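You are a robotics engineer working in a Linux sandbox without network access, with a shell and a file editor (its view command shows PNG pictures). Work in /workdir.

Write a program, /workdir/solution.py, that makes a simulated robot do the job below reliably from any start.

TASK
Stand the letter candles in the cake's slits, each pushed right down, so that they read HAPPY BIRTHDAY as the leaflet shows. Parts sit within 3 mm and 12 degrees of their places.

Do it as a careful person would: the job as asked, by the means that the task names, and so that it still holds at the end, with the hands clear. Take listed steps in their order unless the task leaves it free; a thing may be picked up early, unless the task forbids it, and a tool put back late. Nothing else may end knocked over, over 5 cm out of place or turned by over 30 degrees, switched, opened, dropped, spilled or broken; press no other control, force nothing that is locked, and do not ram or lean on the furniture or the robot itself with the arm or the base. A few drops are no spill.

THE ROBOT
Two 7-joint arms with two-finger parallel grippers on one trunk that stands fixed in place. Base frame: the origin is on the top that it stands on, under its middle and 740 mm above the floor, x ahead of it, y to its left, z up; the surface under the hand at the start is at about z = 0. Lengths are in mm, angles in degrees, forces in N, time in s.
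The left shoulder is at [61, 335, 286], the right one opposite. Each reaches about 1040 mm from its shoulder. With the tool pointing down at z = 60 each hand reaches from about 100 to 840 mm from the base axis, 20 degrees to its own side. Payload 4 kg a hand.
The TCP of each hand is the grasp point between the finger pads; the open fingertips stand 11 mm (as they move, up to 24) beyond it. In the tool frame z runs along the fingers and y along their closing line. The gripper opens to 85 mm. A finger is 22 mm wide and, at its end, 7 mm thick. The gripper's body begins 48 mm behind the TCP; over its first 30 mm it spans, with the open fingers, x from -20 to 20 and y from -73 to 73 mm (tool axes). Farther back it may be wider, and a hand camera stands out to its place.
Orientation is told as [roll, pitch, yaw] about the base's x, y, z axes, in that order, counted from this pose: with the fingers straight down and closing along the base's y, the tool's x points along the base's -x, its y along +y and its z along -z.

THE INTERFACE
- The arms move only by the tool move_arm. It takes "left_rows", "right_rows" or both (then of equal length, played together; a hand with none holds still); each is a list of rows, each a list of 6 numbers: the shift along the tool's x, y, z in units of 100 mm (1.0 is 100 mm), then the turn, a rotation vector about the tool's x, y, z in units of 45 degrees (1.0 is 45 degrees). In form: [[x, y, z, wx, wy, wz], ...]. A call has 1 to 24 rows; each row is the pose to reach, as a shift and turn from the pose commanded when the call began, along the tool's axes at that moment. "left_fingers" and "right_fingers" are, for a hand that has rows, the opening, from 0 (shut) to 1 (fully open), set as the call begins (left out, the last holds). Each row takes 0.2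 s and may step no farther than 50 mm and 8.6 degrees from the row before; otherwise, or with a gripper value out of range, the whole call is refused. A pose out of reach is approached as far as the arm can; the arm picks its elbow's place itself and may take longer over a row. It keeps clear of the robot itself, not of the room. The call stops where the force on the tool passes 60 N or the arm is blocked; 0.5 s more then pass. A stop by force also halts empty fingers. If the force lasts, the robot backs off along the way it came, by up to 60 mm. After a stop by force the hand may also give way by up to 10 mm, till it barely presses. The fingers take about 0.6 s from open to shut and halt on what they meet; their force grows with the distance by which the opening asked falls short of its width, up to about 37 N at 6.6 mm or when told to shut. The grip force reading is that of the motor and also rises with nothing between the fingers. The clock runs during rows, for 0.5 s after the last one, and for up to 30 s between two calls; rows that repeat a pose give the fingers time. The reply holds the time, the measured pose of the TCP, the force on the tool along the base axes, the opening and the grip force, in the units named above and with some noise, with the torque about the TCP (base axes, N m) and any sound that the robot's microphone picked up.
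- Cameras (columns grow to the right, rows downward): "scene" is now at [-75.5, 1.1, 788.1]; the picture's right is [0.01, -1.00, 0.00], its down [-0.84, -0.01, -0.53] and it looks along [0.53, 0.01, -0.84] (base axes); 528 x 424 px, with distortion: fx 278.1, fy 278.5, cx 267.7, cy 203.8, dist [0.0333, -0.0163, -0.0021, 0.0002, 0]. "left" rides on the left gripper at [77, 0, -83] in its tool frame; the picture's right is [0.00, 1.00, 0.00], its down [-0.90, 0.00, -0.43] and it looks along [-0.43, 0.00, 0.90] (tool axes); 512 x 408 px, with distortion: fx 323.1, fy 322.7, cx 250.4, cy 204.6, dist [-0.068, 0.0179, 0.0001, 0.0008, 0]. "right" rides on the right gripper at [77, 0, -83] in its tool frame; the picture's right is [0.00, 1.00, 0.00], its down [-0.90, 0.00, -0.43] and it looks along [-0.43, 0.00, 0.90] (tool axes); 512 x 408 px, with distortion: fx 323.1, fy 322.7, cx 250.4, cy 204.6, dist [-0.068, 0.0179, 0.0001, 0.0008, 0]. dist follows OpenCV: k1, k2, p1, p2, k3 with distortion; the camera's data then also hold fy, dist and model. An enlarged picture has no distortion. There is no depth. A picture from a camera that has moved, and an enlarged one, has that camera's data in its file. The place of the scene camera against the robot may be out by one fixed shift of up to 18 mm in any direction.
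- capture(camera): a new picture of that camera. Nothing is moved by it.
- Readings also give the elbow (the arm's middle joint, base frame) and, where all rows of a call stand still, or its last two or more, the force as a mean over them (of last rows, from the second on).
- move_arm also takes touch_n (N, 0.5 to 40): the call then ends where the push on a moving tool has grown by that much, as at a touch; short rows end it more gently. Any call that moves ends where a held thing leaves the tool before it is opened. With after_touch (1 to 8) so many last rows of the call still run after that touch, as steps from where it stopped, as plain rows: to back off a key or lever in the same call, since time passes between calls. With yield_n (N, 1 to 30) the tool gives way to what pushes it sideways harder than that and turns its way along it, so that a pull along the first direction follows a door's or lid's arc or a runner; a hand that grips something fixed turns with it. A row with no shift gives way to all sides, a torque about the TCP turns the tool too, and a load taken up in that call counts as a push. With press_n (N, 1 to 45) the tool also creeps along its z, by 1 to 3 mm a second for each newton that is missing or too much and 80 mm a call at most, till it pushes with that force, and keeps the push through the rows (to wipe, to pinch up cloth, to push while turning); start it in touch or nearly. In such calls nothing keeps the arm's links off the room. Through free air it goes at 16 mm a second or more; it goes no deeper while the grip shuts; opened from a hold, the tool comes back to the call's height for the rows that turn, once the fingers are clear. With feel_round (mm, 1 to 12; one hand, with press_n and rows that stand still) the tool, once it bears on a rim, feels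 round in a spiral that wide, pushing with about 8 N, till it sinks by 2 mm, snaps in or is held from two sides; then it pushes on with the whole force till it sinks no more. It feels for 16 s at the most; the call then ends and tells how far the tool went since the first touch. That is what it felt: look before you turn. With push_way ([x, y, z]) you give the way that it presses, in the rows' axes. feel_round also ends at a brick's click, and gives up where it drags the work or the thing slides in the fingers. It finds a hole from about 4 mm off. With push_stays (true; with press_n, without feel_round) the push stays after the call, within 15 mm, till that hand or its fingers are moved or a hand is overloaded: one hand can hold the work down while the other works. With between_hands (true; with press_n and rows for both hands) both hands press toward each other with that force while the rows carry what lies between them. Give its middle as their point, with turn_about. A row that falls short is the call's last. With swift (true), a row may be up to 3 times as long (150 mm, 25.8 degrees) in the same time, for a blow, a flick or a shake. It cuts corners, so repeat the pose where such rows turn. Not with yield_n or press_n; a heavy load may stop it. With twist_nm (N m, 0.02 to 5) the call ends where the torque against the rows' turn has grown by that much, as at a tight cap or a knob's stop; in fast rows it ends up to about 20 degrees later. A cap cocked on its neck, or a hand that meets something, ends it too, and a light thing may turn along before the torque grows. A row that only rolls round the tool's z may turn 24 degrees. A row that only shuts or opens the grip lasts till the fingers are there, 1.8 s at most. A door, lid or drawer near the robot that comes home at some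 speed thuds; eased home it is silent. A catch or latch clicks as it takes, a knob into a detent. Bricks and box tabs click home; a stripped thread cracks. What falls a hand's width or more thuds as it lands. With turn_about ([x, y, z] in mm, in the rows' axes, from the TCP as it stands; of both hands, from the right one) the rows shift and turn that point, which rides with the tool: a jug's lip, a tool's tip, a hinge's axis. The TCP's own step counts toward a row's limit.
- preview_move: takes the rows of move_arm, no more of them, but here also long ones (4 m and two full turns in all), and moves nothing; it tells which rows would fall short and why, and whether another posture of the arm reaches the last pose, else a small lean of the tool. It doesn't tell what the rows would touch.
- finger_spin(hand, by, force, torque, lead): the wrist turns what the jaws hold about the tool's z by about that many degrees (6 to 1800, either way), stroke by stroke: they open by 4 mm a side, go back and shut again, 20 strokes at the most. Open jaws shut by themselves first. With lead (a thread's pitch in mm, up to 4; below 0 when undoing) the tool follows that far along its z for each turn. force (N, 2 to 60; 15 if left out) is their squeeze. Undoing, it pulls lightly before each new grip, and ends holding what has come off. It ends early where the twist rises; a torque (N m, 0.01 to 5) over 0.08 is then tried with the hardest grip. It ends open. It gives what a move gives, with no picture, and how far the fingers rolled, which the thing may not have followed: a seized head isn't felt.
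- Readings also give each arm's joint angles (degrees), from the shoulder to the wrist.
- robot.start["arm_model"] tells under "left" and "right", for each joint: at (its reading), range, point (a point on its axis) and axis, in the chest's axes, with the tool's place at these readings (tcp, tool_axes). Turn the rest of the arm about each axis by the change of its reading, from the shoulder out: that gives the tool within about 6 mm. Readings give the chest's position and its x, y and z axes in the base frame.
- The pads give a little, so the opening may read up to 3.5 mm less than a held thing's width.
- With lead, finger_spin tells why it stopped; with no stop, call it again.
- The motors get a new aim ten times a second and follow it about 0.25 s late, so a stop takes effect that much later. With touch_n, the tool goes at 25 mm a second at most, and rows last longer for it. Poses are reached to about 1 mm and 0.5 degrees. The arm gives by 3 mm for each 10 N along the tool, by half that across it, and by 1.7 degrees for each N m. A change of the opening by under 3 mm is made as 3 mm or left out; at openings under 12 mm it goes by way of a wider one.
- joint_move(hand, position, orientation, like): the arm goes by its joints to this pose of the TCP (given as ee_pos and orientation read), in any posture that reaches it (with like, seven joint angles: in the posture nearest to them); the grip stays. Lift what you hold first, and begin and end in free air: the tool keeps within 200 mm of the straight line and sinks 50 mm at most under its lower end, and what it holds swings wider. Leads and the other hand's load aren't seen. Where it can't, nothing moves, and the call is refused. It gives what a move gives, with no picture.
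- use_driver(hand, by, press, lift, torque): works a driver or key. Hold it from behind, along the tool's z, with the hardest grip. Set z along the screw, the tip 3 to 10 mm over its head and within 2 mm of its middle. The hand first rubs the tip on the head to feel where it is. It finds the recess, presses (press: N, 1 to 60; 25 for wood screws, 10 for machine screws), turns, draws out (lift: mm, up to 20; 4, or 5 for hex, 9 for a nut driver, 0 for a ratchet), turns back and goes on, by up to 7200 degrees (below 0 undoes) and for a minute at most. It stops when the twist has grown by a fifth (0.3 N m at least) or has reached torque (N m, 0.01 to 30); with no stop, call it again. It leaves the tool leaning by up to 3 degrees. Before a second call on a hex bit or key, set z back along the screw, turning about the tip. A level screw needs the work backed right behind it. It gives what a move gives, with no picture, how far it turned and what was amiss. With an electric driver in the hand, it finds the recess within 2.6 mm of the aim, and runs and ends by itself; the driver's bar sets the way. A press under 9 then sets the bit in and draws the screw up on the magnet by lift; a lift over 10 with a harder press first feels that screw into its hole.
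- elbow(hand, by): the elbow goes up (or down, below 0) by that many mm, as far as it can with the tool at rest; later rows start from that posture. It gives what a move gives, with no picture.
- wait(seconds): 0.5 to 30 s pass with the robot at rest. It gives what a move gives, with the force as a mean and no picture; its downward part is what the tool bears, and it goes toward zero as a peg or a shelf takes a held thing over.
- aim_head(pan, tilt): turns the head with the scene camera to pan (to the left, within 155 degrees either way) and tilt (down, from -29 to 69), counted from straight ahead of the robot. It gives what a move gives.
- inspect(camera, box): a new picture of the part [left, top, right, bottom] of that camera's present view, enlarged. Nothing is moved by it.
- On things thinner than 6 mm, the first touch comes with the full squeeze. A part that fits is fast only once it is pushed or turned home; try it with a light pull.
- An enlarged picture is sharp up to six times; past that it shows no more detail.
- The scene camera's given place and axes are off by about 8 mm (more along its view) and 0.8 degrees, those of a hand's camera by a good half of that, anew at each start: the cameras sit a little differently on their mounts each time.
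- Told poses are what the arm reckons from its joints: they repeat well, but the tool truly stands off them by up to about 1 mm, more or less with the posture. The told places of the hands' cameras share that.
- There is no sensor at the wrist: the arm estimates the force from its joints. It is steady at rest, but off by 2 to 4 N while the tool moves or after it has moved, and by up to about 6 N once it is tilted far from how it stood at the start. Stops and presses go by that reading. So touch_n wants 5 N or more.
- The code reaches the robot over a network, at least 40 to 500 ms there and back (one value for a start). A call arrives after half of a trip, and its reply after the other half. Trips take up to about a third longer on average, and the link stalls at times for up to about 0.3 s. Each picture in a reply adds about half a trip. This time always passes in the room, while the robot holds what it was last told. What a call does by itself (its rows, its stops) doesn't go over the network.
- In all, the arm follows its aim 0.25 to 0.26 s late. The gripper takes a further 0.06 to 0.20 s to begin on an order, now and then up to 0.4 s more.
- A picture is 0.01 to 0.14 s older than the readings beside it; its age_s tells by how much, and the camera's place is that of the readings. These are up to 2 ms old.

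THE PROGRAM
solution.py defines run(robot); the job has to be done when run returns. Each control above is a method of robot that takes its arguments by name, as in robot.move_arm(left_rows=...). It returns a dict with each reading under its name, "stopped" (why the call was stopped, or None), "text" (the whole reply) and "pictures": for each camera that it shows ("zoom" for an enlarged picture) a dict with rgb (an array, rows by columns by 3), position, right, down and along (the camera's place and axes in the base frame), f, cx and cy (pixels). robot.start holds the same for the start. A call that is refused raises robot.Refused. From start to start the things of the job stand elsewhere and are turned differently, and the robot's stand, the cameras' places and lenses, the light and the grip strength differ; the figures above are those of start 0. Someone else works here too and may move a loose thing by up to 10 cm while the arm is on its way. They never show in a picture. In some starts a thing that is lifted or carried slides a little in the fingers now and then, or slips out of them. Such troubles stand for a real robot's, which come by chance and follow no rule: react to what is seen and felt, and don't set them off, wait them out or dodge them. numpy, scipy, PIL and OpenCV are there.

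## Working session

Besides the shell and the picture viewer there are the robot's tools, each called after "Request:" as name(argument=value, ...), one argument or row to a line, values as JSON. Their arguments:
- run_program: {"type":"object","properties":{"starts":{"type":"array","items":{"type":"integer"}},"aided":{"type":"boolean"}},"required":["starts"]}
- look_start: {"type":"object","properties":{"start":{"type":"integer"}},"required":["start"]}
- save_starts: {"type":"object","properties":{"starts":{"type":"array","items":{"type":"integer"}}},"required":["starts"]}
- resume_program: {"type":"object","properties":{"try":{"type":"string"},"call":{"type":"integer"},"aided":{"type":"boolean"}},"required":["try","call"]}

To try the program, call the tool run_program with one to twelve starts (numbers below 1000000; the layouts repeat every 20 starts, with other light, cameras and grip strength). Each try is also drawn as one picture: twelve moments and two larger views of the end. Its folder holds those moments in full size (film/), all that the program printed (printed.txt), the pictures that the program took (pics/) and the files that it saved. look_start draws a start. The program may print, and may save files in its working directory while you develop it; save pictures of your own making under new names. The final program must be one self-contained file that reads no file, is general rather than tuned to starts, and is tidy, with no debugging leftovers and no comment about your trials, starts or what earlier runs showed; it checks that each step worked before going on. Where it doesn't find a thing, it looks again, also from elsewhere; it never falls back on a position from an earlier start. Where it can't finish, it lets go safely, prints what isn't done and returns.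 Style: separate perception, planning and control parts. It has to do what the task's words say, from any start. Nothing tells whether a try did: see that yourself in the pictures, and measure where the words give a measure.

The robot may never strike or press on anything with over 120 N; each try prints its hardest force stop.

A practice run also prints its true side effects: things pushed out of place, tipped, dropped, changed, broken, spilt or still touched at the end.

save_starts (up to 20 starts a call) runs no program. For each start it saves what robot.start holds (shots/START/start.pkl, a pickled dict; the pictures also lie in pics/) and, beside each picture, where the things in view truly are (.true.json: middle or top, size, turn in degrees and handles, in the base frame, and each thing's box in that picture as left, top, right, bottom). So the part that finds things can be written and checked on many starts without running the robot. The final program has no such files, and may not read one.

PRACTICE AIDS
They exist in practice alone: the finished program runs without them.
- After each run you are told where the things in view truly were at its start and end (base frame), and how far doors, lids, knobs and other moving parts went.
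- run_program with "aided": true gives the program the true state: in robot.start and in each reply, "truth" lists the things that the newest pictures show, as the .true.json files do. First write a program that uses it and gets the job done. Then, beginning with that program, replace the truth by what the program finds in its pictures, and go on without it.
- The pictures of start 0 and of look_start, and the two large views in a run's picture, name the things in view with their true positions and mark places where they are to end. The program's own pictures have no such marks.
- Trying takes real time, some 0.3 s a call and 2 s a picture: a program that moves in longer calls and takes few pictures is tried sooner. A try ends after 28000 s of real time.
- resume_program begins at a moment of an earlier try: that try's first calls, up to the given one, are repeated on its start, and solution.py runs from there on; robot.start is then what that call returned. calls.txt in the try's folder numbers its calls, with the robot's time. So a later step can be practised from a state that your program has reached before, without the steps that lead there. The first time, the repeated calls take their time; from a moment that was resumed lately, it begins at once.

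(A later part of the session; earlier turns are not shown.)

```bash
cd /workdir; cat src/d_ctl.py; cat src/e_job.py
```

```text
# ================================================================ control: arms and cameras

EMPTY = 1.2  # fingers that are shut farther than this hold nothing


class Setback(Exception):
    """A step didn't work, so the scene has to be looked at afresh."""


class Arm:
    """One arm; `aim` is the pose last commanded, and `gripping` tells that a candle should be in its fingers."""

    def __init__(self, body, hand):
        self.body, self.hand = body, hand
        self.aim, self.gripping = self.pose, False

    def reading(self, name):
        return self.body.state[f"{self.hand}_{name}"]

    @property
    def pose(self):
        rotation = Rotation.from_euler("xyz", self.reading("orientation"), degrees=True).as_matrix()
        return frame(self.reading("ee_pos"), rotation @ TOOL_DOWN)

    def arrive(self, reply, goal):
        """Takes in a move's outcome; tells whether the tool got there with what it held."""
        shift, angle = gap(self.pose, goal)
        arrived = not reply["stopped"] and shift < 3 and angle < 2
        self.aim = goal @ twist(0.3 * untwist(inverse(goal) @ self.pose)) if arrived else self.pose
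        if self.gripping and self.reading("finger_gap") < EMPTY:
            self.gripping = False
            raise Setback("the candle is not in the fingers")
        return arrived

    def follow(self, waypoints, opening=None, step=48.0, **options):
        """Goes through the waypoints in straight lines; tells whether it got to the last."""
        poses = []
        for last, waypoint in itertools.pairwise([self.aim, *waypoints]):
            move = untwist(inverse(last) @ waypoint)
            count = int(max(np.linalg.norm(move[:3]) / step, np.linalg.norm(move[3:]) / 8)) + 1
            poses += [last @ twist(move * k / count) for k in range(1, count + 1)]
        if opening is not None:
            options[f"{self.hand}_fingers"] = opening / 85
        for first in range(0, len(poses), 24):
            part = poses[first:first + 24]
            rows = [(untwist(inverse(self.aim) @ pose) / [100, 100, 100, 45, 45, 45]).tolist() for pose in part]
            if not self.arrive(self.body.call("move_arm", **{f"{self.hand}_rows": rows}, **options), part[-1]):
                return False
        return True

    def glide(self, *waypoints, **options):
        """As `follow`, where nothing should be in the way; it ends at rest."""
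        if not self.follow([*waypoints, waypoints[-1], waypoints[-1]], **options):
            raise Setback(f"the {self.hand} arm fell short")

    def swing(self, goal):
        """Goes by the joints to the standoff of a goal; tells whether it got there."""
        last = joint_angles(self.hand, standoff(goal), best_swivel(self.hand, goal)[1])
        for joints in route(self.hand, np.array(self.reading("joint angles")), last):
            pose = tool_pose(self.hand, joints)
            angles = Rotation.from_matrix(pose[:3, :3] @ TOOL_DOWN).as_euler("xyz", degrees=True)
            reply = self.body.call("joint_move", hand=self.hand, position=pose[:3, 3].tolist(),
                                   orientation=angles.tolist(), like=joints.tolist())
            if not self.arrive(reply, pose):
                return False
        return True

    def travel(self, goal):
        """Lifts the tool and swings it to the standoff of a goal, if need be by way of open space or its park."""
        if self.aim[2, 3] < TRAVEL_Z - 3:
            self.follow([aloft(self.aim)])
        if not self.swing(goal):
            self.follow([frame((320, 200 * SIDE[self.hand], 260), self.aim[:3, :3])])
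            if not (self.swing(goal) or (self.swing(park_pose(self.hand)) and self.swing(goal))):
                raise Setback(f"the {self.hand} arm finds no way")

    def rest_at(self, pose, **options):
        self.travel(pose)
        self.glide(pose, **options)

    def park(self):
        if gap(self.aim, park_pose(self.hand))[0] > 10:
            if self.aim[0, 3] > FRONT_X and self.aim[2, 3] > TRAVEL_Z + 60:
                self.follow([frame((FRONT_X, self.aim[1, 3], max(self.aim[2, 3], 310)), self.aim[:3, :3])])
            self.travel(park_pose(self.hand))

    def close(self, least, most):
        """Shuts the fingers on something of that thickness; opens them again if they find anything else."""
        opening = self.reading("finger_gap")
        self.follow([self.aim], 0)
        if not least < self.reading("finger_gap") < most:
            self.open(opening)
            raise Setback("the fingers didn't shut on the candle as they should")
        self.gripping = True

    def open(self, opening):
        self.gripping = False
        self.follow([self.aim], opening)


class Body:
    """The robot with its latest readings. One arm works at a time while the other is parked."""

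    def __init__(self, robot):
        self.robot, self.state = robot, robot.start
        self.arms = {hand: Arm(self, hand) for hand in SIDE}
        self.active = None

    def call(self, name, **arguments):
        try:
            reply = getattr(self.robot, name)(**arguments)
        except self.robot.Refused as refusal:
            if name in ("capture", "inspect"):
                raise Setback(f"a picture was refused ({refusal})") from refusal
            return {"stopped": str(refusal)}
        if "left_ee_pos" in reply:
            self.state = reply
        return reply

    def use(self, hand):
        self.arms[OTHER[hand]].park()
        self.active = hand
        return self.arms[hand]

    def park(self):
        for arm in sorted(self.arms.values(), key=lambda arm: arm.hand != self.active):
            arm.park()
        self.active = None


class Eyes:
    """The three cameras, with what has been learnt of their mounts and colour casts."""

    def __init__(self, body):
        self.body, self.first = body, body.robot.start["pictures"]
        self.mounts = {camera: np.eye(4) for camera in self.first}
        self.gains = {camera: np.ones(3) for camera in self.first}
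        self.first_tools = {hand: arm.pose for hand, arm in body.arms.items()}

    def look(self, camera):
        picture = self.body.call("capture", camera=camera)["pictures"][camera]
        return View(picture, self.mounts[camera], self.gains[camera])

    def zoom(self, camera, centre, radius):
        lens = View(self.first[camera], self.mounts[camera])
        if camera in SIDE:
            lens.pose = self.body.arms[camera].pose @ inverse(self.first_tools[camera]) @ lens.pose
        picture = self.body.call("inspect", camera=camera, box=lens.box(centre, radius))["pictures"]["zoom"]
        return View(picture, self.mounts[camera], self.gains[camera])

    def zoom_from(self, hand, pose, centre, radius):
        self.body.use(hand).rest_at(pose)
        return self.zoom(hand, centre, radius)

    def sweep_table(self, camera):
        """Views that together show, in enough detail for a letter, what a camera sees of the workplace."""
        if camera in SIDE:
            return [self.look(camera)]
        return [self.zoom(camera, np.array([330, y, 0]), 230) for y in (-340, 0, 340)]

    def learn(self, camera, views, seen, cake, cake_known):
        """Calibrates a camera on its views of the cake; gives the cake's pose."""
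        mount, cake, misfit = calibrate(views, seen, cake, 5 if camera in SIDE else 14, cake_known)
        if misfit > 0.25:
            raise Setback(f"the {camera} camera's views of the cake don't agree")
        self.mounts[camera], self.gains[camera] = mount, self.gains[camera] * colour_gain(views, seen)
        return cake

    def lookouts(self):
        """Cameras to search with, each brought to its place in turn."""
        self.body.park()
        yield "scene"
        for hand in SIDE:
            for pose in lookout_poses(hand):
                self.body.use(hand).travel(pose)
                yield hand


# ================================================================ control: the job

PICK_OPENING, RELEASE_GAP = 26, 14
CLEAR_HEIGHT = 38  # above a grip, the fingers are clear of the letter
PUSH_PAST = 0.9  # how far past its seat a candle is aimed, so that its foot comes to bear
TOUCH, SEATING_TOUCH = 5, 3  # with short rows, these stay under the 7 N that dent a cake
RUB = 9  # a spike may rub this hard on its way down a slit
SEARCH = [(0, 0), (0, 1.2), (0, -1.2), (2.5, 0), (-2.5, 0), (5, 0), (-5, 0)]  # where round a slit a spike is tried
ROUNDS, RESCUES = 20, 4  # how often the scene is looked at afresh, and a letter is picked off the ground, at most


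@dataclass(eq=False)
class Load:
    """A candle in the fingers, the pose to put it down at, and the (view, pose) pair of how it sat there at first."""
    move: Move
    grip: np.ndarray
    home: np.ndarray
    reference: tuple = None
    attempts: int = 0


class Job:
    def __init__(self, robot):
        self.body = Body(robot)
        self.eyes = Eyes(self.body)
        self.calibrated, self.cake, self.load = False, None, None
        self.slits, self.stock = [None] * len(WORDS), []
        self.vacant = None  # the pose that the latest candle was taken from
        self.astray = []  # candles that are lost or have fallen over, where they were last known to be
        self.misses = []  # candles that a closer look didn't bear out
        self.failures, self.finger_offsets = Counter(), {hand: [] for hand in SIDE}

    # ---- looking

    def spot_cake(self):
        """Searches for the cake; gives the camera that saw it, its view and the pose seen."""
        doubt = 6 if self.calibrated else 36
        for camera in self.eyes.lookouts():
            for guess in rough_cakes(self.eyes.look(camera))[:1]:
                view = self.eyes.zoom(camera, guess[:3, 3], 180)
                fits = [find_cake(view, guess @ upright(0, 0, 0, way), 24, doubt) for way in (0, 180)]
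                seen, counts = max(fits, key=lambda fit: fit[1].sum())
                if np.sum(counts >= 3) >= 11:
                    sunk = self.calibrated and seen[2, 3] < CAKE_TOP - 1.2
                    self.cake = seen if sunk else level_cake(view, seen)
                    return camera, view, seen
        raise Setback("the cake is not to be seen")

    def calibrate(self):
        """Learns how each camera sits, from the rings on the cake."""
        _, _, before = self.spot_cake()
        for hand in SIDE:
            arm, views = self.body.use(hand), []
            for pose in calibration_poses(hand, self.cake):
                arm.rest_at(pose, opening=PICK_OPENING)
                views.append(self.eyes.look(hand))
            seen, counts = zip(*(find_cake(view, self.cake, 50, 21) for view in views))
            if min(map(sum, counts)) < 80:
                raise Setback(f"the {hand} camera doesn't find the cake")
            cake = self.cake = self.eyes.learn(hand, views, seen, self.cake, cake_known=False)
        camera, view, after = self.spot_cake()
        if camera == "scene":
            if gap(before, after)[0] > 8:
                raise Setback("the cake has moved")
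            self.eyes.learn(camera, [view], [after], cake, cake_known=True)
        self.calibrated = True

    def unfinished(self):
        return [slit for slit, candle in enumerate(self.slits) if not is_seated(candle, slit)]

    def standing(self):
        return list(dict.fromkeys(filter(None, self.slits + self.stock)))

    def missing(self):
        """The letters that are still needed but nowhere to be found."""
        known = filter(None, [*self.stock, *self.astray, self.load and self.load.move.candle])
        return Counter(WORDS[slit] for slit in self.unfinished()) - Counter(candle.letter for candle in known)

    def examine(self, slit):
        """What stands in a slit, seen from close by and square to its row, where no neighbour hides it."""
        hands = [hand for hand, arm in self.body.arms.items() if not arm.gripping]
        hand, pose = plan_face_view(seat_pose(self.cake, slit), hands)
        self.body.use(hand).rest_at(pose)
        cake, counts = refine_cake(self.eyes.look(hand), self.cake)
        if counts.sum() < 30:
            raise Setback("the cake is not where it was")
        return read_slit(self.eyes.zoom(hand, apply(seat_pose(cake, slit), (0, 0, 22)), 42), cake, slit, 0.66)

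    def survey(self):
        """Finds the cake, what stands in its slits, and the candles that are still needed."""
        if self.load and not (arm := self.body.arms[self.load.move.hand]).gripping:
            self.astray.append(Candle(self.load.move.candle.letter, frame(arm.pose[:3, 3])))
            self.load = None
        _, view, _ = self.spot_cake()
        before = self.standing()
        for slit, known in enumerate(self.slits):
            seen = read_slit(view, self.cake, slit, 0.55)
            if (seen or known) and not (is_seated(seen, slit) and is_seated(known, slit)):
                self.slits[slit] = self.examine(slit)
        self.take_stock()
        self.astray += [candle for candle in before if candle.letter in self.missing()
                        and all(apart(candle.middle, other.middle) > 15 for other in self.standing())]

    def take_stock(self):
        """Looks, from as many places as it takes, for the standing candles that are still needed."""
        self.stock = [self.slits[slit] for slit in self.unfinished() if self.slits[slit]]
        lookouts = self.eyes.lookouts()
        while self.missing() and (camera := next(lookouts, None)):
            for block in find_blocks(self.eyes.look(camera), self.cake):
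                found = find_standing(self.eyes.zoom(camera, block[:3, 3], 125), block)
                self.stock = distinct(self.stock + [candle for candle in found if not self.is_false(candle)])
                if not self.missing():
                    break

    def is_false(self, candle):
        """Whether what looks like a standing candle is known to be a fallen one, or was twice not borne out."""
        def alike(others, reach):
            return sum(other.letter == candle.letter and apart(other.middle, candle.middle) < reach for other in others)
        return alike([other for other in self.astray if other.fallen], 30) or alike(self.misses, 12) >= 2

    def sight(self, hand, candle, span):
        """A closer look at a standing candle."""
        seen = fit_standing(self.eyes.zoom(hand, candle.middle, 28 + span), candle, span)
        shift, angle = gap(seen.pose, candle.pose)
        if seen.quality < 0.42 or shift > span + 8 or angle > span + 8:
            self.misses.append(candle)
            raise Setback(f"the {candle.letter} is not where it stood")
        return seen

    def find_fallen(self, lost):
        """A candle that went astray if it has fallen over, else None."""
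        letter, lost_at = lost.letter, lost.pose[:3, 3]
        seated = [Candle(letter, seat_pose(self.cake, slit)) for slit, candle in enumerate(self.slits)
                  if is_seated(candle, slit) and candle.letter == letter]
        studied = []
        for camera in self.eyes.lookouts():
            views = [without(view, seated) for view in self.eyes.sweep_table(camera)]
            spots = [place for view in views for place in fallen_spots(view, letter, self.cake)]
            for place in sorted(spots, key=lambda place: apart(place, lost_at)):
                if apart(place, lost_at) < 220 and len(studied) < 8 and all(apart(place, p) > 20 for p in studied):
                    studied.append(place)
                    hand, poses = plan_views_round(place, self.cake)
                    views = [without(self.eyes.zoom_from(hand, pose, place, 60), seated) for pose in poses]
                    candle = fit_fallen(views, letter, place)
                    if candle.quality > 0.58 and candle.fallen:
                        return candle
        return None

    # ---- handling

    def grasp(self, arm, move):
        """Shuts the fingers on a candle's faces, after two closer looks; gives the load."""
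        candle = self.sight(move.hand, move.candle, 9)
        arm.glide(candle.pose @ raised(move.grip, CLEAR_HEIGHT), opening=PICK_OPENING)
        candle = self.sight(move.hand, candle, 3)
        goal = candle.pose @ move.grip
        arm.follow([goal], touch_n=RUB)
        if gap(arm.pose, goal)[0] > 3:
            raise Setback(f"the fingers met something above the {candle.letter}")
        arm.close(THICKNESS - 2, THICKNESS + 2)
        grip = move.grip @ twist(untwist(inverse(goal) @ arm.pose) * (1, 0, 1, 0, 1, 0))
        return Load(Move(candle, move.slit, move.hand, move.grip), grip, candle.pose)

    def pick(self, move):
        """Takes a standing candle and lifts it out."""
        arm = self.body.use(move.hand)
        arm.travel(move.candle.pose @ move.grip)
        self.load = self.grasp(arm, move)
        self.vacant = self.load.home
        self.stock.remove(move.candle)
        self.slits = [None if other is move.candle else other for other in self.slits]
        arm.glide(raised(arm.aim, 14))
        self.load.reference = self.view_load(arm)
        arm.glide(raised(arm.aim, 16), aloft(arm.aim))

    def hand_over(self, holder):
        """Passes a load that is held by its spike to the other hand."""
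        taker, letter = self.body.arms[OTHER[holder.hand]], self.load.move.candle.letter
        level, tilted = offer_poses(holder.hand)
        holder.travel(level)
        holder.glide(tilted)
        candle = Candle(letter, holder.pose @ inverse(self.load.grip))
        move = plan_move(self.cake, self.slits, [candle], taker.hand, self.failures, [taker.hand])
        if not move:
            raise Setback(f"the {taker.hand} hand can't take the {letter} to its slit")
        taker.travel(candle.pose @ raised(move.grip, 110))
        try:
            self.load = replace(self.grasp(taker, move), home=self.vacant)
        except Setback:
            taker.follow([candle.pose @ raised(move.grip, 110)])
            raise
        holder.open(PICK_OPENING)
        holder.glide(holder.aim @ frame((0, 0, -80)))
        self.load.reference = self.view_load(taker)

    def rescue(self, candle):
        """Lifts a fallen candle: by its spike for the other hand to take, else to lay it down where there is room."""
        self.body.park()
        blocks = find_blocks(self.eyes.look("scene"), self.cake)[:2]
        self.stock = [other for other in self.stock if not self.is_false(other)]
        standing = [seat_pose(self.cake, slit) for slit, other in enumerate(self.slits) if other]
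        move, opening = plan_rescue(candle, tops(self.cake, blocks, standing + [other.pose for other in self.stock]))
        if not move:
            print(f"There is no room yet to take the fallen {candle.letter}.")
            return
        arm, goal = self.body.use(move.hand), candle.pose @ move.grip
        arm.travel(goal)
        arm.glide(goal @ frame((0, 0, -45)), opening=opening)
        arm.follow([goal], step=1.3, touch_n=TOUCH)
        if gap(arm.pose, goal)[0] > 3.5:
            raise Setback(f"the fingers can't get at the fallen {candle.letter}")
        arm.close(EMPTY, opening - 2)
        self.astray.remove(candle)
        self.load = Load(move, inverse(candle.pose) @ arm.pose, plan_lay_down(move, blocks))
        arm.glide(aloft(arm.aim))
        if apply(move.grip, (0, 0, FINGERTIPS))[2] < 0:
            self.hand_over(arm)

    def recover(self, lost):
        """Looks for a candle that went astray, and takes it up if it has fallen over."""
        self.failures[lost.letter] += 1
        wanted = any(WORDS[slit] == lost.letter for slit in self.unfinished())
        candle = wanted and self.find_fallen(lost)
        self.astray.remove(lost)
        if candle:
            self.astray.append(candle)
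            self.rescue(candle)

    def view_load(self, arm):
        """A close view of the load with the pose that it should have; notes where the fingers are seen."""
        view = self.eyes.zoom(arm.hand, apply(arm.pose @ inverse(self.load.grip), (0, 0, 14)), 26)
        self.finger_offsets[arm.hand].append(finger_offset(view, arm.pose))
        return view, arm.pose @ inverse(self.load.grip)

    def lower_into(self, arm, seat):
        """Feels for the slit and pushes the load down in it; tells whether its spike went in."""
        load, now = self.load, self.view_load(arm)
        slide = measure_slide(load.move.candle.letter, load.reference or now, now)
        grip = frame(-slide) @ load.grip @ frame((0, -np.median(self.finger_offsets[arm.hand]), 0))
        for aside in SEARCH:
            goal = seat @ frame((*aside, 0)) @ grip
            arm.glide(raised(goal, SPIKE + 5))
            if arm.follow([raised(goal, SPIKE - 5)], step=0.5, touch_n=TOUCH):
                arm.follow([raised(goal, 2.5)], step=1.3, touch_n=RUB)
                arm.follow([raised(goal, -PUSH_PAST)], step=0.3, touch_n=SEATING_TOUCH)
                return True
        return False

    def let_go(self, arm):
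        arm.open(arm.reading("finger_gap") + RELEASE_GAP)
        self.load = None
        arm.glide(raised(arm.aim, CLEAR_HEIGHT))

    def deliver(self):
        """Carries the load to its slit, pushes it right down and lets go."""
        load, slit = self.load, self.load.move.slit
        arm = self.body.use(load.move.hand)
        load.attempts += 1
        arm.travel(seat_pose(self.cake, slit) @ load.grip)
        cake, counts = refine_cake(self.eyes.look(arm.hand), self.cake)
        if counts[slit] < 10:
            raise Setback(f"the slit for the {WORDS[slit]} is not where it was")
        self.cake = cake
        arm.glide(*(raised(seat_pose(cake, slit) @ load.grip, height) for height in (62, 35)))
        cake, counts = refine_cake(self.eyes.look(arm.hand), cake)
        seat = seat_pose(cake if counts.sum() > 40 else self.cake, slit)
        if not self.lower_into(arm, seat):
            raise Setback(f"the {WORDS[slit]} didn't enter its slit")
        self.let_go(arm)
        candle = fit_in_slit(self.eyes.zoom(arm.hand, apply(seat, (0, 0, 18)), 36), WORDS[slit], seat)
        if candle.quality < 0.4 or gap(candle.pose, seat)[0] > 6:
            self.astray.append(candle)
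            raise Setback(f"the {WORDS[slit]} doesn't look seated")
        self.slits[slit] = Candle(candle.letter, seat, candle.quality)

    def put_down(self):
        """Lowers a load that can't go into its slit to its home, and lets go."""
        load = self.load
        arm, left = self.body.use(load.move.hand), Candle(load.move.candle.letter, load.home)
        arm.travel(load.home @ load.grip)
        arm.glide(*(raised(load.home @ load.grip, height) for height in (62, 35)))
        if left.fallen:
            arm.follow([load.home @ load.grip], step=1.3, touch_n=TOUCH)
        if left.fallen or not self.lower_into(arm, load.home):
            self.astray.append(left)
        self.let_go(arm)

    def deliverable(self):
        """Whether the load's slit is free, within reach and still worth a try."""
        move = self.load.move
        return (move.slit is not None and not self.slits[move.slit] and self.load.attempts < 2
                and best_swivel(move.hand, seat_pose(self.cake, move.slit) @ move.grip)[0] < OUT_OF_REACH)

    def work(self):
        """Moves candles into slits for as long as there are both; tells whether it did anything."""
        lost = next((candle for candle in self.astray if self.failures[candle.letter] < RESCUES), None)
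        busy = bool(self.load or lost)
        if lost and not self.load:
            self.recover(lost)
        if self.load:
            if not self.deliverable():
                self.put_down()
                return True
            self.deliver()
        while move := plan_move(self.cake, self.slits, self.stock, self.body.active, self.failures):
            busy, choice = True, (move.candle.letter, move.hand, np.sign(move.grip[0, 0]))
            self.failures[choice] += 1
            self.pick(move)
            self.deliver()
            self.failures[choice] -= 1
        return busy

    def finish(self):
        """Leaves the hands empty and clear, and tells what isn't done."""
        try:
            if self.load and self.body.arms[self.load.move.hand].gripping:
                self.put_down()
            self.body.park()
        except Setback as setback:
            print(f"The hands may not be clear: {setback}.")
        left = ", ".join(f"{WORDS[slit]} (slit {slit + 1})" for slit in self.unfinished())
        print(f"Not done: {left}." if left else "All candles are seated: HAPPY BIRTHDAY.")


def run(robot):
    job = Job(robot)
    for _ in range(ROUNDS):
        try:
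            if not job.calibrated:
                job.calibrate()
            job.survey()
            if not job.work():
                break
        except (Setback, ValueError, cv2.error) as setback:  # the last two: a fit that has nothing to go by
            print(f"Looking again: {setback}.")
    job.finish()
```

```bash
cd /workdir; cat src/a_geom.py src/a3_geom.py src/b1_view.py src/b2_cake.py src/b3_candle.py; cat src/z_jam.py src/z_dev.py
```

```text
"""Stands the letter candles in the cake's slits so that they read HAPPY BIRTHDAY.

Lengths are in mm, angles in degrees, forces in N. A pose is a 4 x 4 matrix in the base frame.
The cake's frame lies in the middle of its top, with x along the writing and y away from the reader.
A candle's frame lies where its spike leaves the slit, with z up and x to the reader's right.
"""
import functools
import itertools
from collections import Counter
from dataclasses import dataclass, replace

import cv2
import numpy as np
from scipy.optimize import least_squares
from scipy.spatial.transform import Rotation

# ================================================================ the things of the job

WORDS = "HAPPYBIRTHDAY"
STEPS = [(0, 1), (2, 3, 4), (5, 6, 7), (8, 9, 10), (11, 12)]  # the leaflet's steps, as slit numbers
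SLITS = np.array([[30.0 * (i - 2), 32.0] for i in range(5)] + [[30.0 * (i - 3.5), -32.0] for i in range(8)])
CAKE_TOP, SEAT_HEIGHT = 62.5, 1.1
CAKE_SIZE, BOARD_SIZE = np.array([274.0, 156.0]), np.array([320.0, 200.0])
RING = np.array([8.35, 6.4])  # half axes of the cream ring round a slit
BLOCK_TOP, BLOCK_SIZE = 27.8, np.array([190.0, 140.0])
THICKNESS, SPIKE = 8.0, 20.0
FRONT_X = 370.0  # the leaflets stand beyond this and beyond the cake's board


# ================================================================ geometry

SIDE = {"left": 1, "right": -1}
OTHER = {"left": "right", "right": "left"}
TOOL_DOWN = np.diag([-1.0, 1.0, -1.0])


def frame(position=(0, 0, 0), rotation=np.eye(3)):
    pose = np.eye(4)
    pose[:3, 3], pose[:3, :3] = position, rotation
    return pose


def turn(axis, degrees):
    c, s = np.cos(np.radians(degrees)), np.sin(np.radians(degrees))
    i, j = {"x": (1, 2), "y": (2, 0), "z": (0, 1)}[axis]
    rotation = np.eye(3)
    rotation[i, i] = rotation[j, j] = c
    rotation[i, j], rotation[j, i] = -s, s
    return rotation


def upright(x, y, z, yaw):
    return frame((x, y, z), turn("z", yaw))


WORKPLACE, WORKPLACE_SIZE = upright(340, 0, 0, 0), (520, 1240)  # the part of the table that is searched


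def twist(values):
    """The pose for a shift and a rotation vector."""
    return frame(values[:3], Rotation.from_rotvec(values[3:6], degrees=True).as_matrix())


def untwist(pose):
    return np.r_[pose[:3, 3], Rotation.from_matrix(pose[:3, :3]).as_rotvec(degrees=True)]


def inverse(pose):
    return frame(-pose[:3, :3].T @ pose[:3, 3], pose[:3, :3].T)


def apply(pose, points):
    return np.asarray(points, float) @ pose[:3, :3].T + pose[:3, 3]


def raised(pose, by):
    return frame((0, 0, by)) @ pose


def gap(a, b):
    """The distance and the angle between two poses."""
    step = untwist(inverse(a) @ b)
    return np.linalg.norm(step[:3]), np.linalg.norm(step[3:])


def apart(a, b):
    """The level distance between two points."""
    return np.hypot(*(a - b)[:2])


def yaw_of(pose):
    return np.degrees(np.arctan2(pose[1, 0], pose[0, 0]))


def wrap(degrees):
    return (degrees + 180) % 360 - 180


def within(pose, size, points):
    """Whether points lie over the rectangle of that size round a pose."""
    return np.all(np.abs(apply(inverse(pose), points)[..., :2]) < np.asarray(size) / 2, -1)


def plane_grid(plane, width, height, step):
    x, y = (step * np.arange(-round(side / 2 / step), round(side / 2 / step) + 1) for side in (width, height))
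    x, y = np.meshgrid(x, y)
    return apply(plane, np.stack([x, y, 0 * x], -1))


def seat_pose(cake, slit):
    """The pose of a candle that is pushed right down in that slit."""
    return cake @ frame((*SLITS[slit], SEAT_HEIGHT))


# ================================================================ perception: cameras

class View:
    """A picture with its camera model; `mount` corrects the camera's told pose, `gain` its colour cast."""

    def __init__(self, picture, mount=np.eye(4), gain=np.ones(3)):
        u, _, v = np.linalg.svd(np.c_[picture["right"], picture["down"], picture["along"]])
        self.told = frame(picture["position"], u @ v)
        self.pose = self.told @ mount
        self.rgb = np.asarray(picture["rgb"], np.float32) * np.float32(gain)
        self.focal = np.array([picture["f"], picture.get("fy", picture["f"])])
        self.centre = np.array([picture["cx"], picture["cy"]])
        self.dist = np.array(picture.get("dist", np.zeros(5)), float)
        self.size = np.array(self.rgb.shape[1::-1])

    def project(self, points):
        local = (np.asarray(points, float) - self.pose[:3, 3]) @ self.pose[:3, :3]
        depth = np.maximum(local[..., 2], 1.0)
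        x, y = local[..., 0] / depth, local[..., 1] / depth
        k1, k2, p1, p2, _ = self.dist
        r = np.minimum(x * x + y * y, 2.5)
        g = 1 + r * (k1 + k2 * r)
        u = x * g + 2 * p1 * x * y + p2 * (r + 2 * x * x)
        v = y * g + p1 * (r + 2 * y * y) + 2 * p2 * x * y
        return np.stack([u, v], -1) * self.focal + self.centre

    def locate(self, pixel, height):
        """The point at that height which the pixel shows."""
        flat = cv2.undistortPoints(np.array([[(pixel - self.centre) / self.focal]]), np.eye(3), self.dist)
        ray = self.pose[:3, :3] @ np.r_[flat.ravel(), 1]
        return self.pose[:3, 3] + ray * (height - self.pose[2, 3]) / ray[2]

    def scale(self, point):
        """Pixels to the millimetre at that point."""
        return self.focal[0] / max(apply(inverse(self.pose), point)[2], 1.0)

    def sees(self, points, margin=2):
        pixels = self.project(points)
        return np.all((pixels >= margin) & (pixels <= self.size - 1 - margin), -1)

    def sample(self, image, points):
        return cv2.remap(image, self.project(points).astype(np.float32), None, cv2.INTER_LINEAR)

    def box(self, centre, radius):
        """The part of the picture that holds a ball of that radius."""
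        corners = self.project(centre + radius * np.r_[self.pose[:3, :2].T, -self.pose[:3, :2].T])
        low = np.clip(corners.min(0), 0, self.size - 24)
        return np.r_[low, np.clip(corners.max(0), low + 24, self.size)].astype(int).tolist()


def membership(rgb, colour):
    """How surely each pixel has that colour, from 0 to 1."""
    hue, leeway, palest, fullest, darkest = colour
    h, s, v = cv2.split(cv2.cvtColor(np.float32(rgb), cv2.COLOR_RGB2HSV))
    margins = [(leeway - np.abs(wrap(h - hue))) / 5, (s - palest) / 0.1, (fullest - s) / 0.1, (v - darkest) / 16]
    return np.clip(0.5 + np.min(margins, 0), 0, 1)


def sweep(height, step, score):
    """The peaks, best first, of a score that is worked out on level grids of all turns over the workplace."""
    peaks = []
    for yaw in range(-180, 0, 4):
        grid = plane_grid(WORKPLACE @ upright(0, 0, height, yaw), 1500, 1500, step)
        scores, inside = score(grid), within(WORKPLACE, WORKPLACE_SIZE, grid)
        best = inside & (scores > 0.5 * scores[inside].max()) & (scores == cv2.dilate(scores, np.ones((31, 31))))
        peaks += [(value, upright(*place, yaw)) for value, place in zip(scores[best], grid[best])]
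    return [pose for _, pose in sorted(peaks, key=lambda peak: -peak[0])]


# ================================================================ perception: the cake

RING_SAMPLES = 24


def ring_distance(flat):
    """Distance from a piped ring's centre line, for points told from the middle of its slit."""
    radius = np.linalg.norm(flat / RING, axis=-1) + 1e-9
    return (radius - 1) * radius / (np.linalg.norm(flat / RING ** 2, axis=-1) + 1e-9)


@functools.cache
def cake_template(step):
    """The cake's top from above: a cream border and a cream ring round each slit."""
    flat = plane_grid(np.eye(4), *CAKE_SIZE, step)[..., :2]
    border = np.any(np.abs(flat) > CAKE_SIZE / 2 - 10, -1)
    blur = 0.7 + 0.5 * step
    rings = np.exp(-(np.abs(ring_distance(flat[..., None, :] - SLITS)).min(-1) / blur) ** 2) * 1.2 / blur
    return np.float32(border + rings)


def rough_cakes(view):
    """Poses at which a view shows a dark chocolate top with a cream border, best first."""
    step, smooth = 4.0, cv2.GaussianBlur(view.rgb, (0, 0), 0.7)
    chocolate = membership(smooth, CHOCOLATE) * np.clip((120 - smooth.max(-1)) / 30, 0, 1)
    inner = within(np.eye(4), CAKE_SIZE - 20, plane_grid(np.eye(4), *CAKE_SIZE, step))
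    parts = ((chocolate, inner / np.sum(inner)), (membership(smooth, CREAM), ~inner / np.sum(~inner)))
    return sweep(CAKE_TOP, step, lambda grid: np.prod(
        [cv2.filter2D(view.sample(colour, grid), -1, part) for colour, part in parts], 0))


def match_cake(view, guesses, span, step):
    """Slides each guess by up to `span`; gives the pose that looks most like the cake."""
    green = cv2.GaussianBlur(view.rgb[..., 1], (0, 0), 0.7)
    kernel = np.ones((2 * round(8 / step) + 1,) * 2, np.uint8)
    results = []
    for guess in guesses:
        top = view.sample(green, plane_grid(guess, *(CAKE_SIZE + 2 * span), step))
        cream = cv2.morphologyEx(top, cv2.MORPH_TOPHAT, kernel) + np.float32(1e-3) * top
        likeness = cv2.matchTemplate(cream, cake_template(step), cv2.TM_CCOEFF_NORMED)
        _, best, _, place = cv2.minMaxLoc(likeness)
        shift = (np.array(place) - (np.array(likeness.shape[::-1]) - 1) / 2) * step
        results.append((best, guess @ frame((*shift, 0))))
    return max(results, key=lambda result: result[0])[1]


def ring_points(view, cake, reach):
    """Camera rays to the cream rings, searched within `reach` of where they should be, and their slits."""
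    angles = np.linspace(0, 2 * np.pi, RING_SAMPLES, endpoint=False)
    unit = np.c_[np.cos(angles), np.sin(angles)]
    normal = unit / RING / np.linalg.norm(unit / RING, axis=1)[:, None]
    step, flank = 0.25, 7
    offsets = np.arange(-reach - step * flank, reach + step * flank + 1e-6, step)
    flat = SLITS[:, None, None] + (unit * RING)[None, :, None] + normal[None, :, None] * offsets[:, None]
    points = apply(cake, np.pad(flat.reshape(-1, len(offsets), 2), ((0, 0), (0, 0), (0, 1))))
    colour = cv2.GaussianBlur(view.sample(view.rgb, points), (5, 1), 1.0)
    green = colour[..., 1]
    ridge = green[:, flank:-flank] - np.maximum(green[:, :-2 * flank], green[:, 2 * flank:])
    rows, peak, height = np.arange(len(green)), ridge.argmax(1) + flank, ridge.max(1)
    r, g, b = colour[rows, peak].T + 1
    good = (height > np.maximum(0.2 * g, 10)) & (r > 0.9 * g) & (r < 1.6 * g) & (b > 0.4 * g) & (b < g)
    good &= view.sees(points[:, 0]) & view.sees(points[:, -1])
    near = peak[:, None] + np.arange(-flank, flank + 1)
    weight = np.clip(green[rows[:, None], near] - (g - 1 - 0.6 * height)[:, None], 0, None) + 1e-6
    found = np.einsum("ij,ijk->ik", weight / weight.sum(1)[:, None], points[rows[:, None], near])
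    return apply(inverse(view.pose), found[good]), rows[good] // RING_SAMPLES


def ring_errors(camera, cake, rays, slits):
    local = inverse(cake) @ camera
    rays = rays @ local[:3, :3].T
    return ring_distance((local[:3, 3] - rays * (local[2, 3] / rays[:, 2:]))[:, :2] - SLITS[slits])


def refine_cake(view, cake, free_height=False):
    """Fits the cake's pose to its rings; gives it with the number of points of each ring that agree."""
    for reach in (3.0, 2.0, 1.0):
        rays, slits = ring_points(view, cake, reach)
        if len(rays) < 12:
            return cake, np.zeros(len(SLITS), int)

        def errors(p):
            prior = [p[2] * (0.05 if free_height else 100), p[3] * 0.5]
            return np.r_[ring_errors(view.pose, cake @ upright(*p), rays, slits), prior]
        fit = least_squares(errors, np.zeros(4), loss="cauchy", f_scale=0.3 * reach)
        cake = cake @ upright(*fit.x)
    return cake, np.bincount(slits[np.abs(fit.fun[:-2]) < 0.4], minlength=len(SLITS))


def find_cake(view, guess, span, doubt):
    """The cake near a guess, for a camera whose height is off by up to `doubt`; also its ring point counts."""
    def variants(pose, angles, heights):
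        pixel = view.project(pose[:3, 3])
        return [upright(*view.locate(pixel, pose[2, 3] + height), yaw_of(pose) + angle)
                for angle in angles for height in heights]
    cake = match_cake(view, variants(guess, (-3, 0, 3), np.linspace(-doubt, doubt, 7)), span, 2.0)
    cake = match_cake(view, variants(cake, range(-2, 3), np.linspace(-doubt, doubt, 3) / 6), 4, 1.0)
    return refine_cake(view, cake, free_height=True)


def level_cake(view, cake):
    """The cake's pose moved along the line of sight to its known height."""
    return upright(*view.locate(view.project(cake[:3, 3]), CAKE_TOP), yaw_of(cake))


def calibrate(views, seen, cake, spread, cake_known):
    """The mount that makes all views agree on one cake; gives it, that cake and the worst view's misfit."""
    rings = [ring_points(view, pose, 1.5) for view, pose in zip(views, seen)]
    priors = np.r_[np.full(3, 0.5 / spread), np.full(3, 0.5 / 0.7), np.full(3, 100.0 * cake_known)]

    def misfits(p):
        moved = cake @ upright(p[6], p[7], 0, p[8])
        return [ring_errors(view.told @ twist(p), moved, *ring) for view, ring in zip(views, rings)]

    def offsets(p):
        moved = cake @ upright(p[6], p[7], 0, p[8])
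        corners = np.c_[SLITS[[0, 4, 5, 12]], np.zeros(4)]
        return np.r_[np.ravel([apply(view.told @ twist(p) @ inverse(view.pose) @ pose, corners) - apply(moved, corners)
                               for view, pose in zip(views, seen)]), p * priors]
    start = least_squares(offsets, np.zeros(9)).x
    p = least_squares(lambda p: np.r_[np.concatenate(misfits(p)), p * priors], start, loss="soft_l1", f_scale=0.3).x
    return twist(p), cake @ upright(p[6], p[7], 0, p[8]), max(np.median(np.abs(misfit)) for misfit in misfits(p))


def colour_gain(views, cakes):
    """Channel gains that bring the cream border to its true colour."""
    flat = plane_grid(np.eye(4), *(CAKE_SIZE - 4), 1.0)
    border = flat[np.any(np.abs(flat[..., :2]) > CAKE_SIZE / 2 - 8, -1)][None]
    colours = np.concatenate([view.sample(view.rgb, apply(cake, border))[view.sees(apply(cake, border))]
                              for view, cake in zip(views, cakes)])
    return CREAM_RGB / np.median(colours[colours[:, 1] > np.median(colours[:, 1]) * 0.95], 0)


# ================================================================ perception: the candles

@functools.cache
def prism(letter):
    """Corners of a letter's two faces, and the corner numbers of its faces and of its sides."""
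    loops = OUTLINES[letter]
    flat = np.concatenate(loops)
    corners = np.concatenate([np.insert(flat, 1, y, axis=1) for y in (-THICKNESS / 2, THICKNESS / 2)])
    face = np.split(np.arange(len(flat)), np.cumsum([len(loop) for loop in loops])[:-1])
    edges = np.concatenate([np.c_[loop, np.roll(loop, 1)] for loop in face])
    return corners, [face, [loop + len(flat) for loop in face]], np.c_[edges, edges[:, ::-1] + len(flat)]


def silhouette(pixels, letter, shape):
    _, faces, sides = prism(letter)
    pixels = np.round(16 * np.clip(pixels, -4000, 4000)).astype(np.int32)
    mask = np.zeros(shape, np.uint8)
    for face in faces:
        cv2.fillPoly(mask, [pixels[loop] for loop in face], 1, shift=4)
    for side in pixels[sides]:
        cv2.fillConvexPoly(mask, side, 1, shift=4)
    return mask


def wax(rgb, letter):
    """How surely each pixel is that letter's wax. Grey is a weak sign of white wax: the table has it too."""
    sure = membership(rgb, COLOURS[letter])
    if letter == "D":
        bright, bluish = rgb.max(-1) - 135, rgb[..., 2] / (rgb[..., 0] + 1) - 1
        sure *= np.clip(0.62 + bright / 50, 0.62, 1) * np.clip(1 - 12 * bluish, 0.6, 1)
    return sure


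class Patch:
    """The surroundings of one candle in a view, at three pixels to the millimetre."""

    def __init__(self, view, letter, pose, radius):
        self.view, self.letter = view, letter
        middle = apply(pose, (0, 0, 16))
        self.scale = 3 / view.scale(middle)
        size = 6 * radius
        self.corner = view.project(middle) - size / 2 / self.scale
        warp = np.c_[np.eye(2), -self.corner] * self.scale
        smooth = cv2.GaussianBlur(view.rgb, (0, 0), max(0.5, 0.6 / self.scale))
        self.wax = wax(cv2.warpAffine(smooth, warp, (size, size)), letter)
        self.evidence = np.float32(2 * self.wax - 1)

    def mask(self, pose):
        pixels = self.view.project(apply(pose, prism(self.letter)[0]))
        return silhouette((pixels - self.corner) * self.scale, self.letter, self.wax.shape)

    def fill(self, pose):
        """How well wax fills the outline, from -1 to 1."""
        return cv2.mean(self.evidence, self.mask(pose))[0]

    def score(self, pose):
        mask = self.mask(pose)
        return cv2.mean(self.evidence, mask)[0] * cv2.countNonZero(mask)

    def overlap(self, pose):
        """Shared area over joint area, of the outline and of the wax close to it."""
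        mask = self.mask(pose)
        near = cv2.dilate(mask, np.ones((19, 19), np.uint8)) * np.clip(self.evidence * 3, 0, 1) ** 4
        return float(np.sum(mask * (self.wax > 0.5)) / max(np.sum(np.maximum(mask, near)), 1))


def climb(score, pose, moves, steps=(2, 1, 0.5, 0.25)):
    """Pattern search from a pose along the given twists (in its own axes) and their pairs."""
    moves = np.array(moves, float)
    pairs = [a + sign * b for a, b in itertools.combinations(moves, 2) for sign in (1, -1)]
    best = score(pose)
    for step in steps:
        tries = [twist(sign * step * move) for move in [*moves, *pairs] for sign in (1, -1)]
        for _ in range(12):
            before = best
            for change in tries:
                value = score(pose @ change)
                if value > best:
                    best, pose = value, pose @ change
            if best == before:
                break
    return best, pose


def run(robot):
    body = Body(robot); arm = body.arms['right']; eyes = Eyes.__new__(Eyes)
    def say(tag):
        s = body.state
        print(tag, s['right_ee_pos'], s['right_orientation'], 'F', s['right_contact_force'], 'M', s['right_moment'], s['right_finger_gap'])
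    def rest(tag):
        say(tag); body.call('wait', seconds=0.5); say('   rest'); body.call('capture', camera='right')
    say('start'); 
    arm.glide(raised(arm.aim, 14)); rest('14')
    arm.glide(raised(arm.aim, 16)); rest('30')
    arm.follow([raised(arm.aim, -30)], step=1.3, touch_n=5); rest('down')
    arm.open(26); rest('open')
    arm.close(6, 10); rest('closed')
    arm.glide(raised(arm.aim, 14)); rest('14')
    arm.glide(raised(arm.aim, 16)); rest('30')


# ---- DEV ONLY
import pickle, time
np.set_printoptions(precision=1, suppress=True, linewidth=200)
LOG = open("log.txt", "w")
def log(*a): print(*a, file=LOG, flush=True)
COL = dict(red="H", orange="A", yellow="P", green="Y", blue="B", purple="I", pink="R", teal="T", white="D")
DEV = dict(n=0, truth=None, job=None)
_call = Body.call
def call(self, name, **a):
    DEV['n'] += 1
    r = _call(self, name, **a)
    if r.get('truth'): DEV['truth'] = r['truth']
    if 'time' not in r and r.get('stopped'): print('REFUSED', name, r['stopped'], a)
    elif name in ('move_arm', 'joint_move'):
        h = a.get("hand") or ("left" if "left_rows" in a else "right")
        extra = [l for l in r['text'].split('\n') if l and not l.startswith(('left', 'right', 'chest', 'head', 'time'))]
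        log(f"{DEV['n']} {name} {h} t={r['time']} {r[h+'_ee_pos']} {r[h+'_orientation']} J{np.round(r[h+'_joint angles']).astype(int).tolist()} F{r[h+'_contact_force']} g={r[h+'_finger_gap']} {(r['stopped'] or '')[:110]}", *[e[:100] for e in extra if not e.startswith('stopped')])
    return r
Body.call = call
def _shot(f, tag):
    def g(self, camera, *a):
        v = f(self, camera, *a)
        d = dict(v.__dict__); d['rgb'] = np.uint8(np.clip(v.rgb, 0, 255))
        who = __import__('sys')._getframe(1).f_code.co_name
        pickle.dump(dict(view=d, cam=camera, args=a, truth=DEV['truth'], tools={h: m.pose for h, m in self.body.arms.items()}), open(f"v{DEV['n']:03d}_{who}.pkl", 'wb'))
        return v
    return g
Eyes.look = _shot(Eyes.look, 'look'); Eyes.zoom = _shot(Eyes.zoom, 'zoom')
def P(p): return f"({p[0,3]:.1f},{p[1,3]:.1f},{p[2,3]:.1f} y{yaw_of(p):.1f})"
def spy(name, fmt):
    f = globals()[name]
    def g(*a, **k):
        r = f(*a, **k); s = fmt(r, *a)
        if s: log(f"   @{DEV['n']} {name}", s)
        return r
    globals()[name] = g
def true_in_hand(pose, letter):
    c = [t for t in DEV['truth'] or [] if 'letter' in t['name'] and COL[t['name'].split()[0]] == letter]
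    if not c: return ''
    t = min(c, key=lambda t: np.linalg.norm(t['centre'] - pose[:3, 3]))
    return f"true {apply(inverse(pose), t['centre']) - (0, 0, 6.2)}"
spy('find_cake', lambda r, *a: f"{P(r[0])} {r[1]}")
spy('calibrate', lambda r, *a: f"{untwist(r[0])} {P(r[1])} {r[2]:.2f}")
spy('find_blocks', lambda r, *a: ' '.join(P(b) for b in r))
spy('find_standing', lambda r, *a: ' '.join(f"{c.letter}{c.quality:.2f}{P(c.pose)}" for c in r))
spy('fit_standing', lambda r, v, c, s: f"{r.letter} q={r.quality:.2f} {P(r.pose)} moved {untwist(inverse(c.pose) @ r.pose)[[0, 1, 5]]}")
spy('read_slit', lambda r, v, c, k, *a: r and f"{k} {__import__('sys')._getframe(2).f_code.co_name} {r.letter} q={r.quality:.2f} h={r.pose[2,3] - 63.6:.1f}")
spy('measure_slide', lambda r, L, a, b: f"{L} {r} {true_in_hand(b[1], L)}")
spy('plan_move', lambda r, *a: r and f"===== {r.slit} {r.candle.letter} {r.hand} side {np.sign(r.grip[0,0]):.0f} lean {np.degrees(np.arcsin(r.grip[2,0])) * -1:.0f}")
_who = lambda: __import__('sys')._getframe(3).f_code.co_name
spy('refine_cake', lambda r, v, c, *a: _who() == 'deliver' and f"{P(r[0])} moved {untwist(inverse(c) @ r[0])[[0, 1, 5]]} {r[1]}")
spy('fit_in_slit', lambda r, v, L, s: _who() == 'deliver' and f"{L} q={r.quality:.2f} h={r.pose[2,3] - 63.6:.1f}")
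_lower = Job.lower_into
def lower(self, arm, seat):
    n = DEV['n']; r = _lower(self, arm, seat); e = untwist(inverse(seat) @ arm.pose @ inverse(self.load.grip)); log("   lowered to", e, 'fingers', np.round(np.median(self.finger_offsets[arm.hand]), 2), np.round(self.finger_offsets[arm.hand][-1], 2))
    if DEV['n'] - n > 5: print("dev: insertion took", DEV['n'] - n, "calls", e[:3])
    return r
Job.lower_into = lower
_print = print
def print(*a, **k):
    if 'file' not in k: _print("PRINT", *a, file=LOG, flush=True)
    _print(*a, **k) if 'file' in k else _print(DEV['n'], *a, **k)
```

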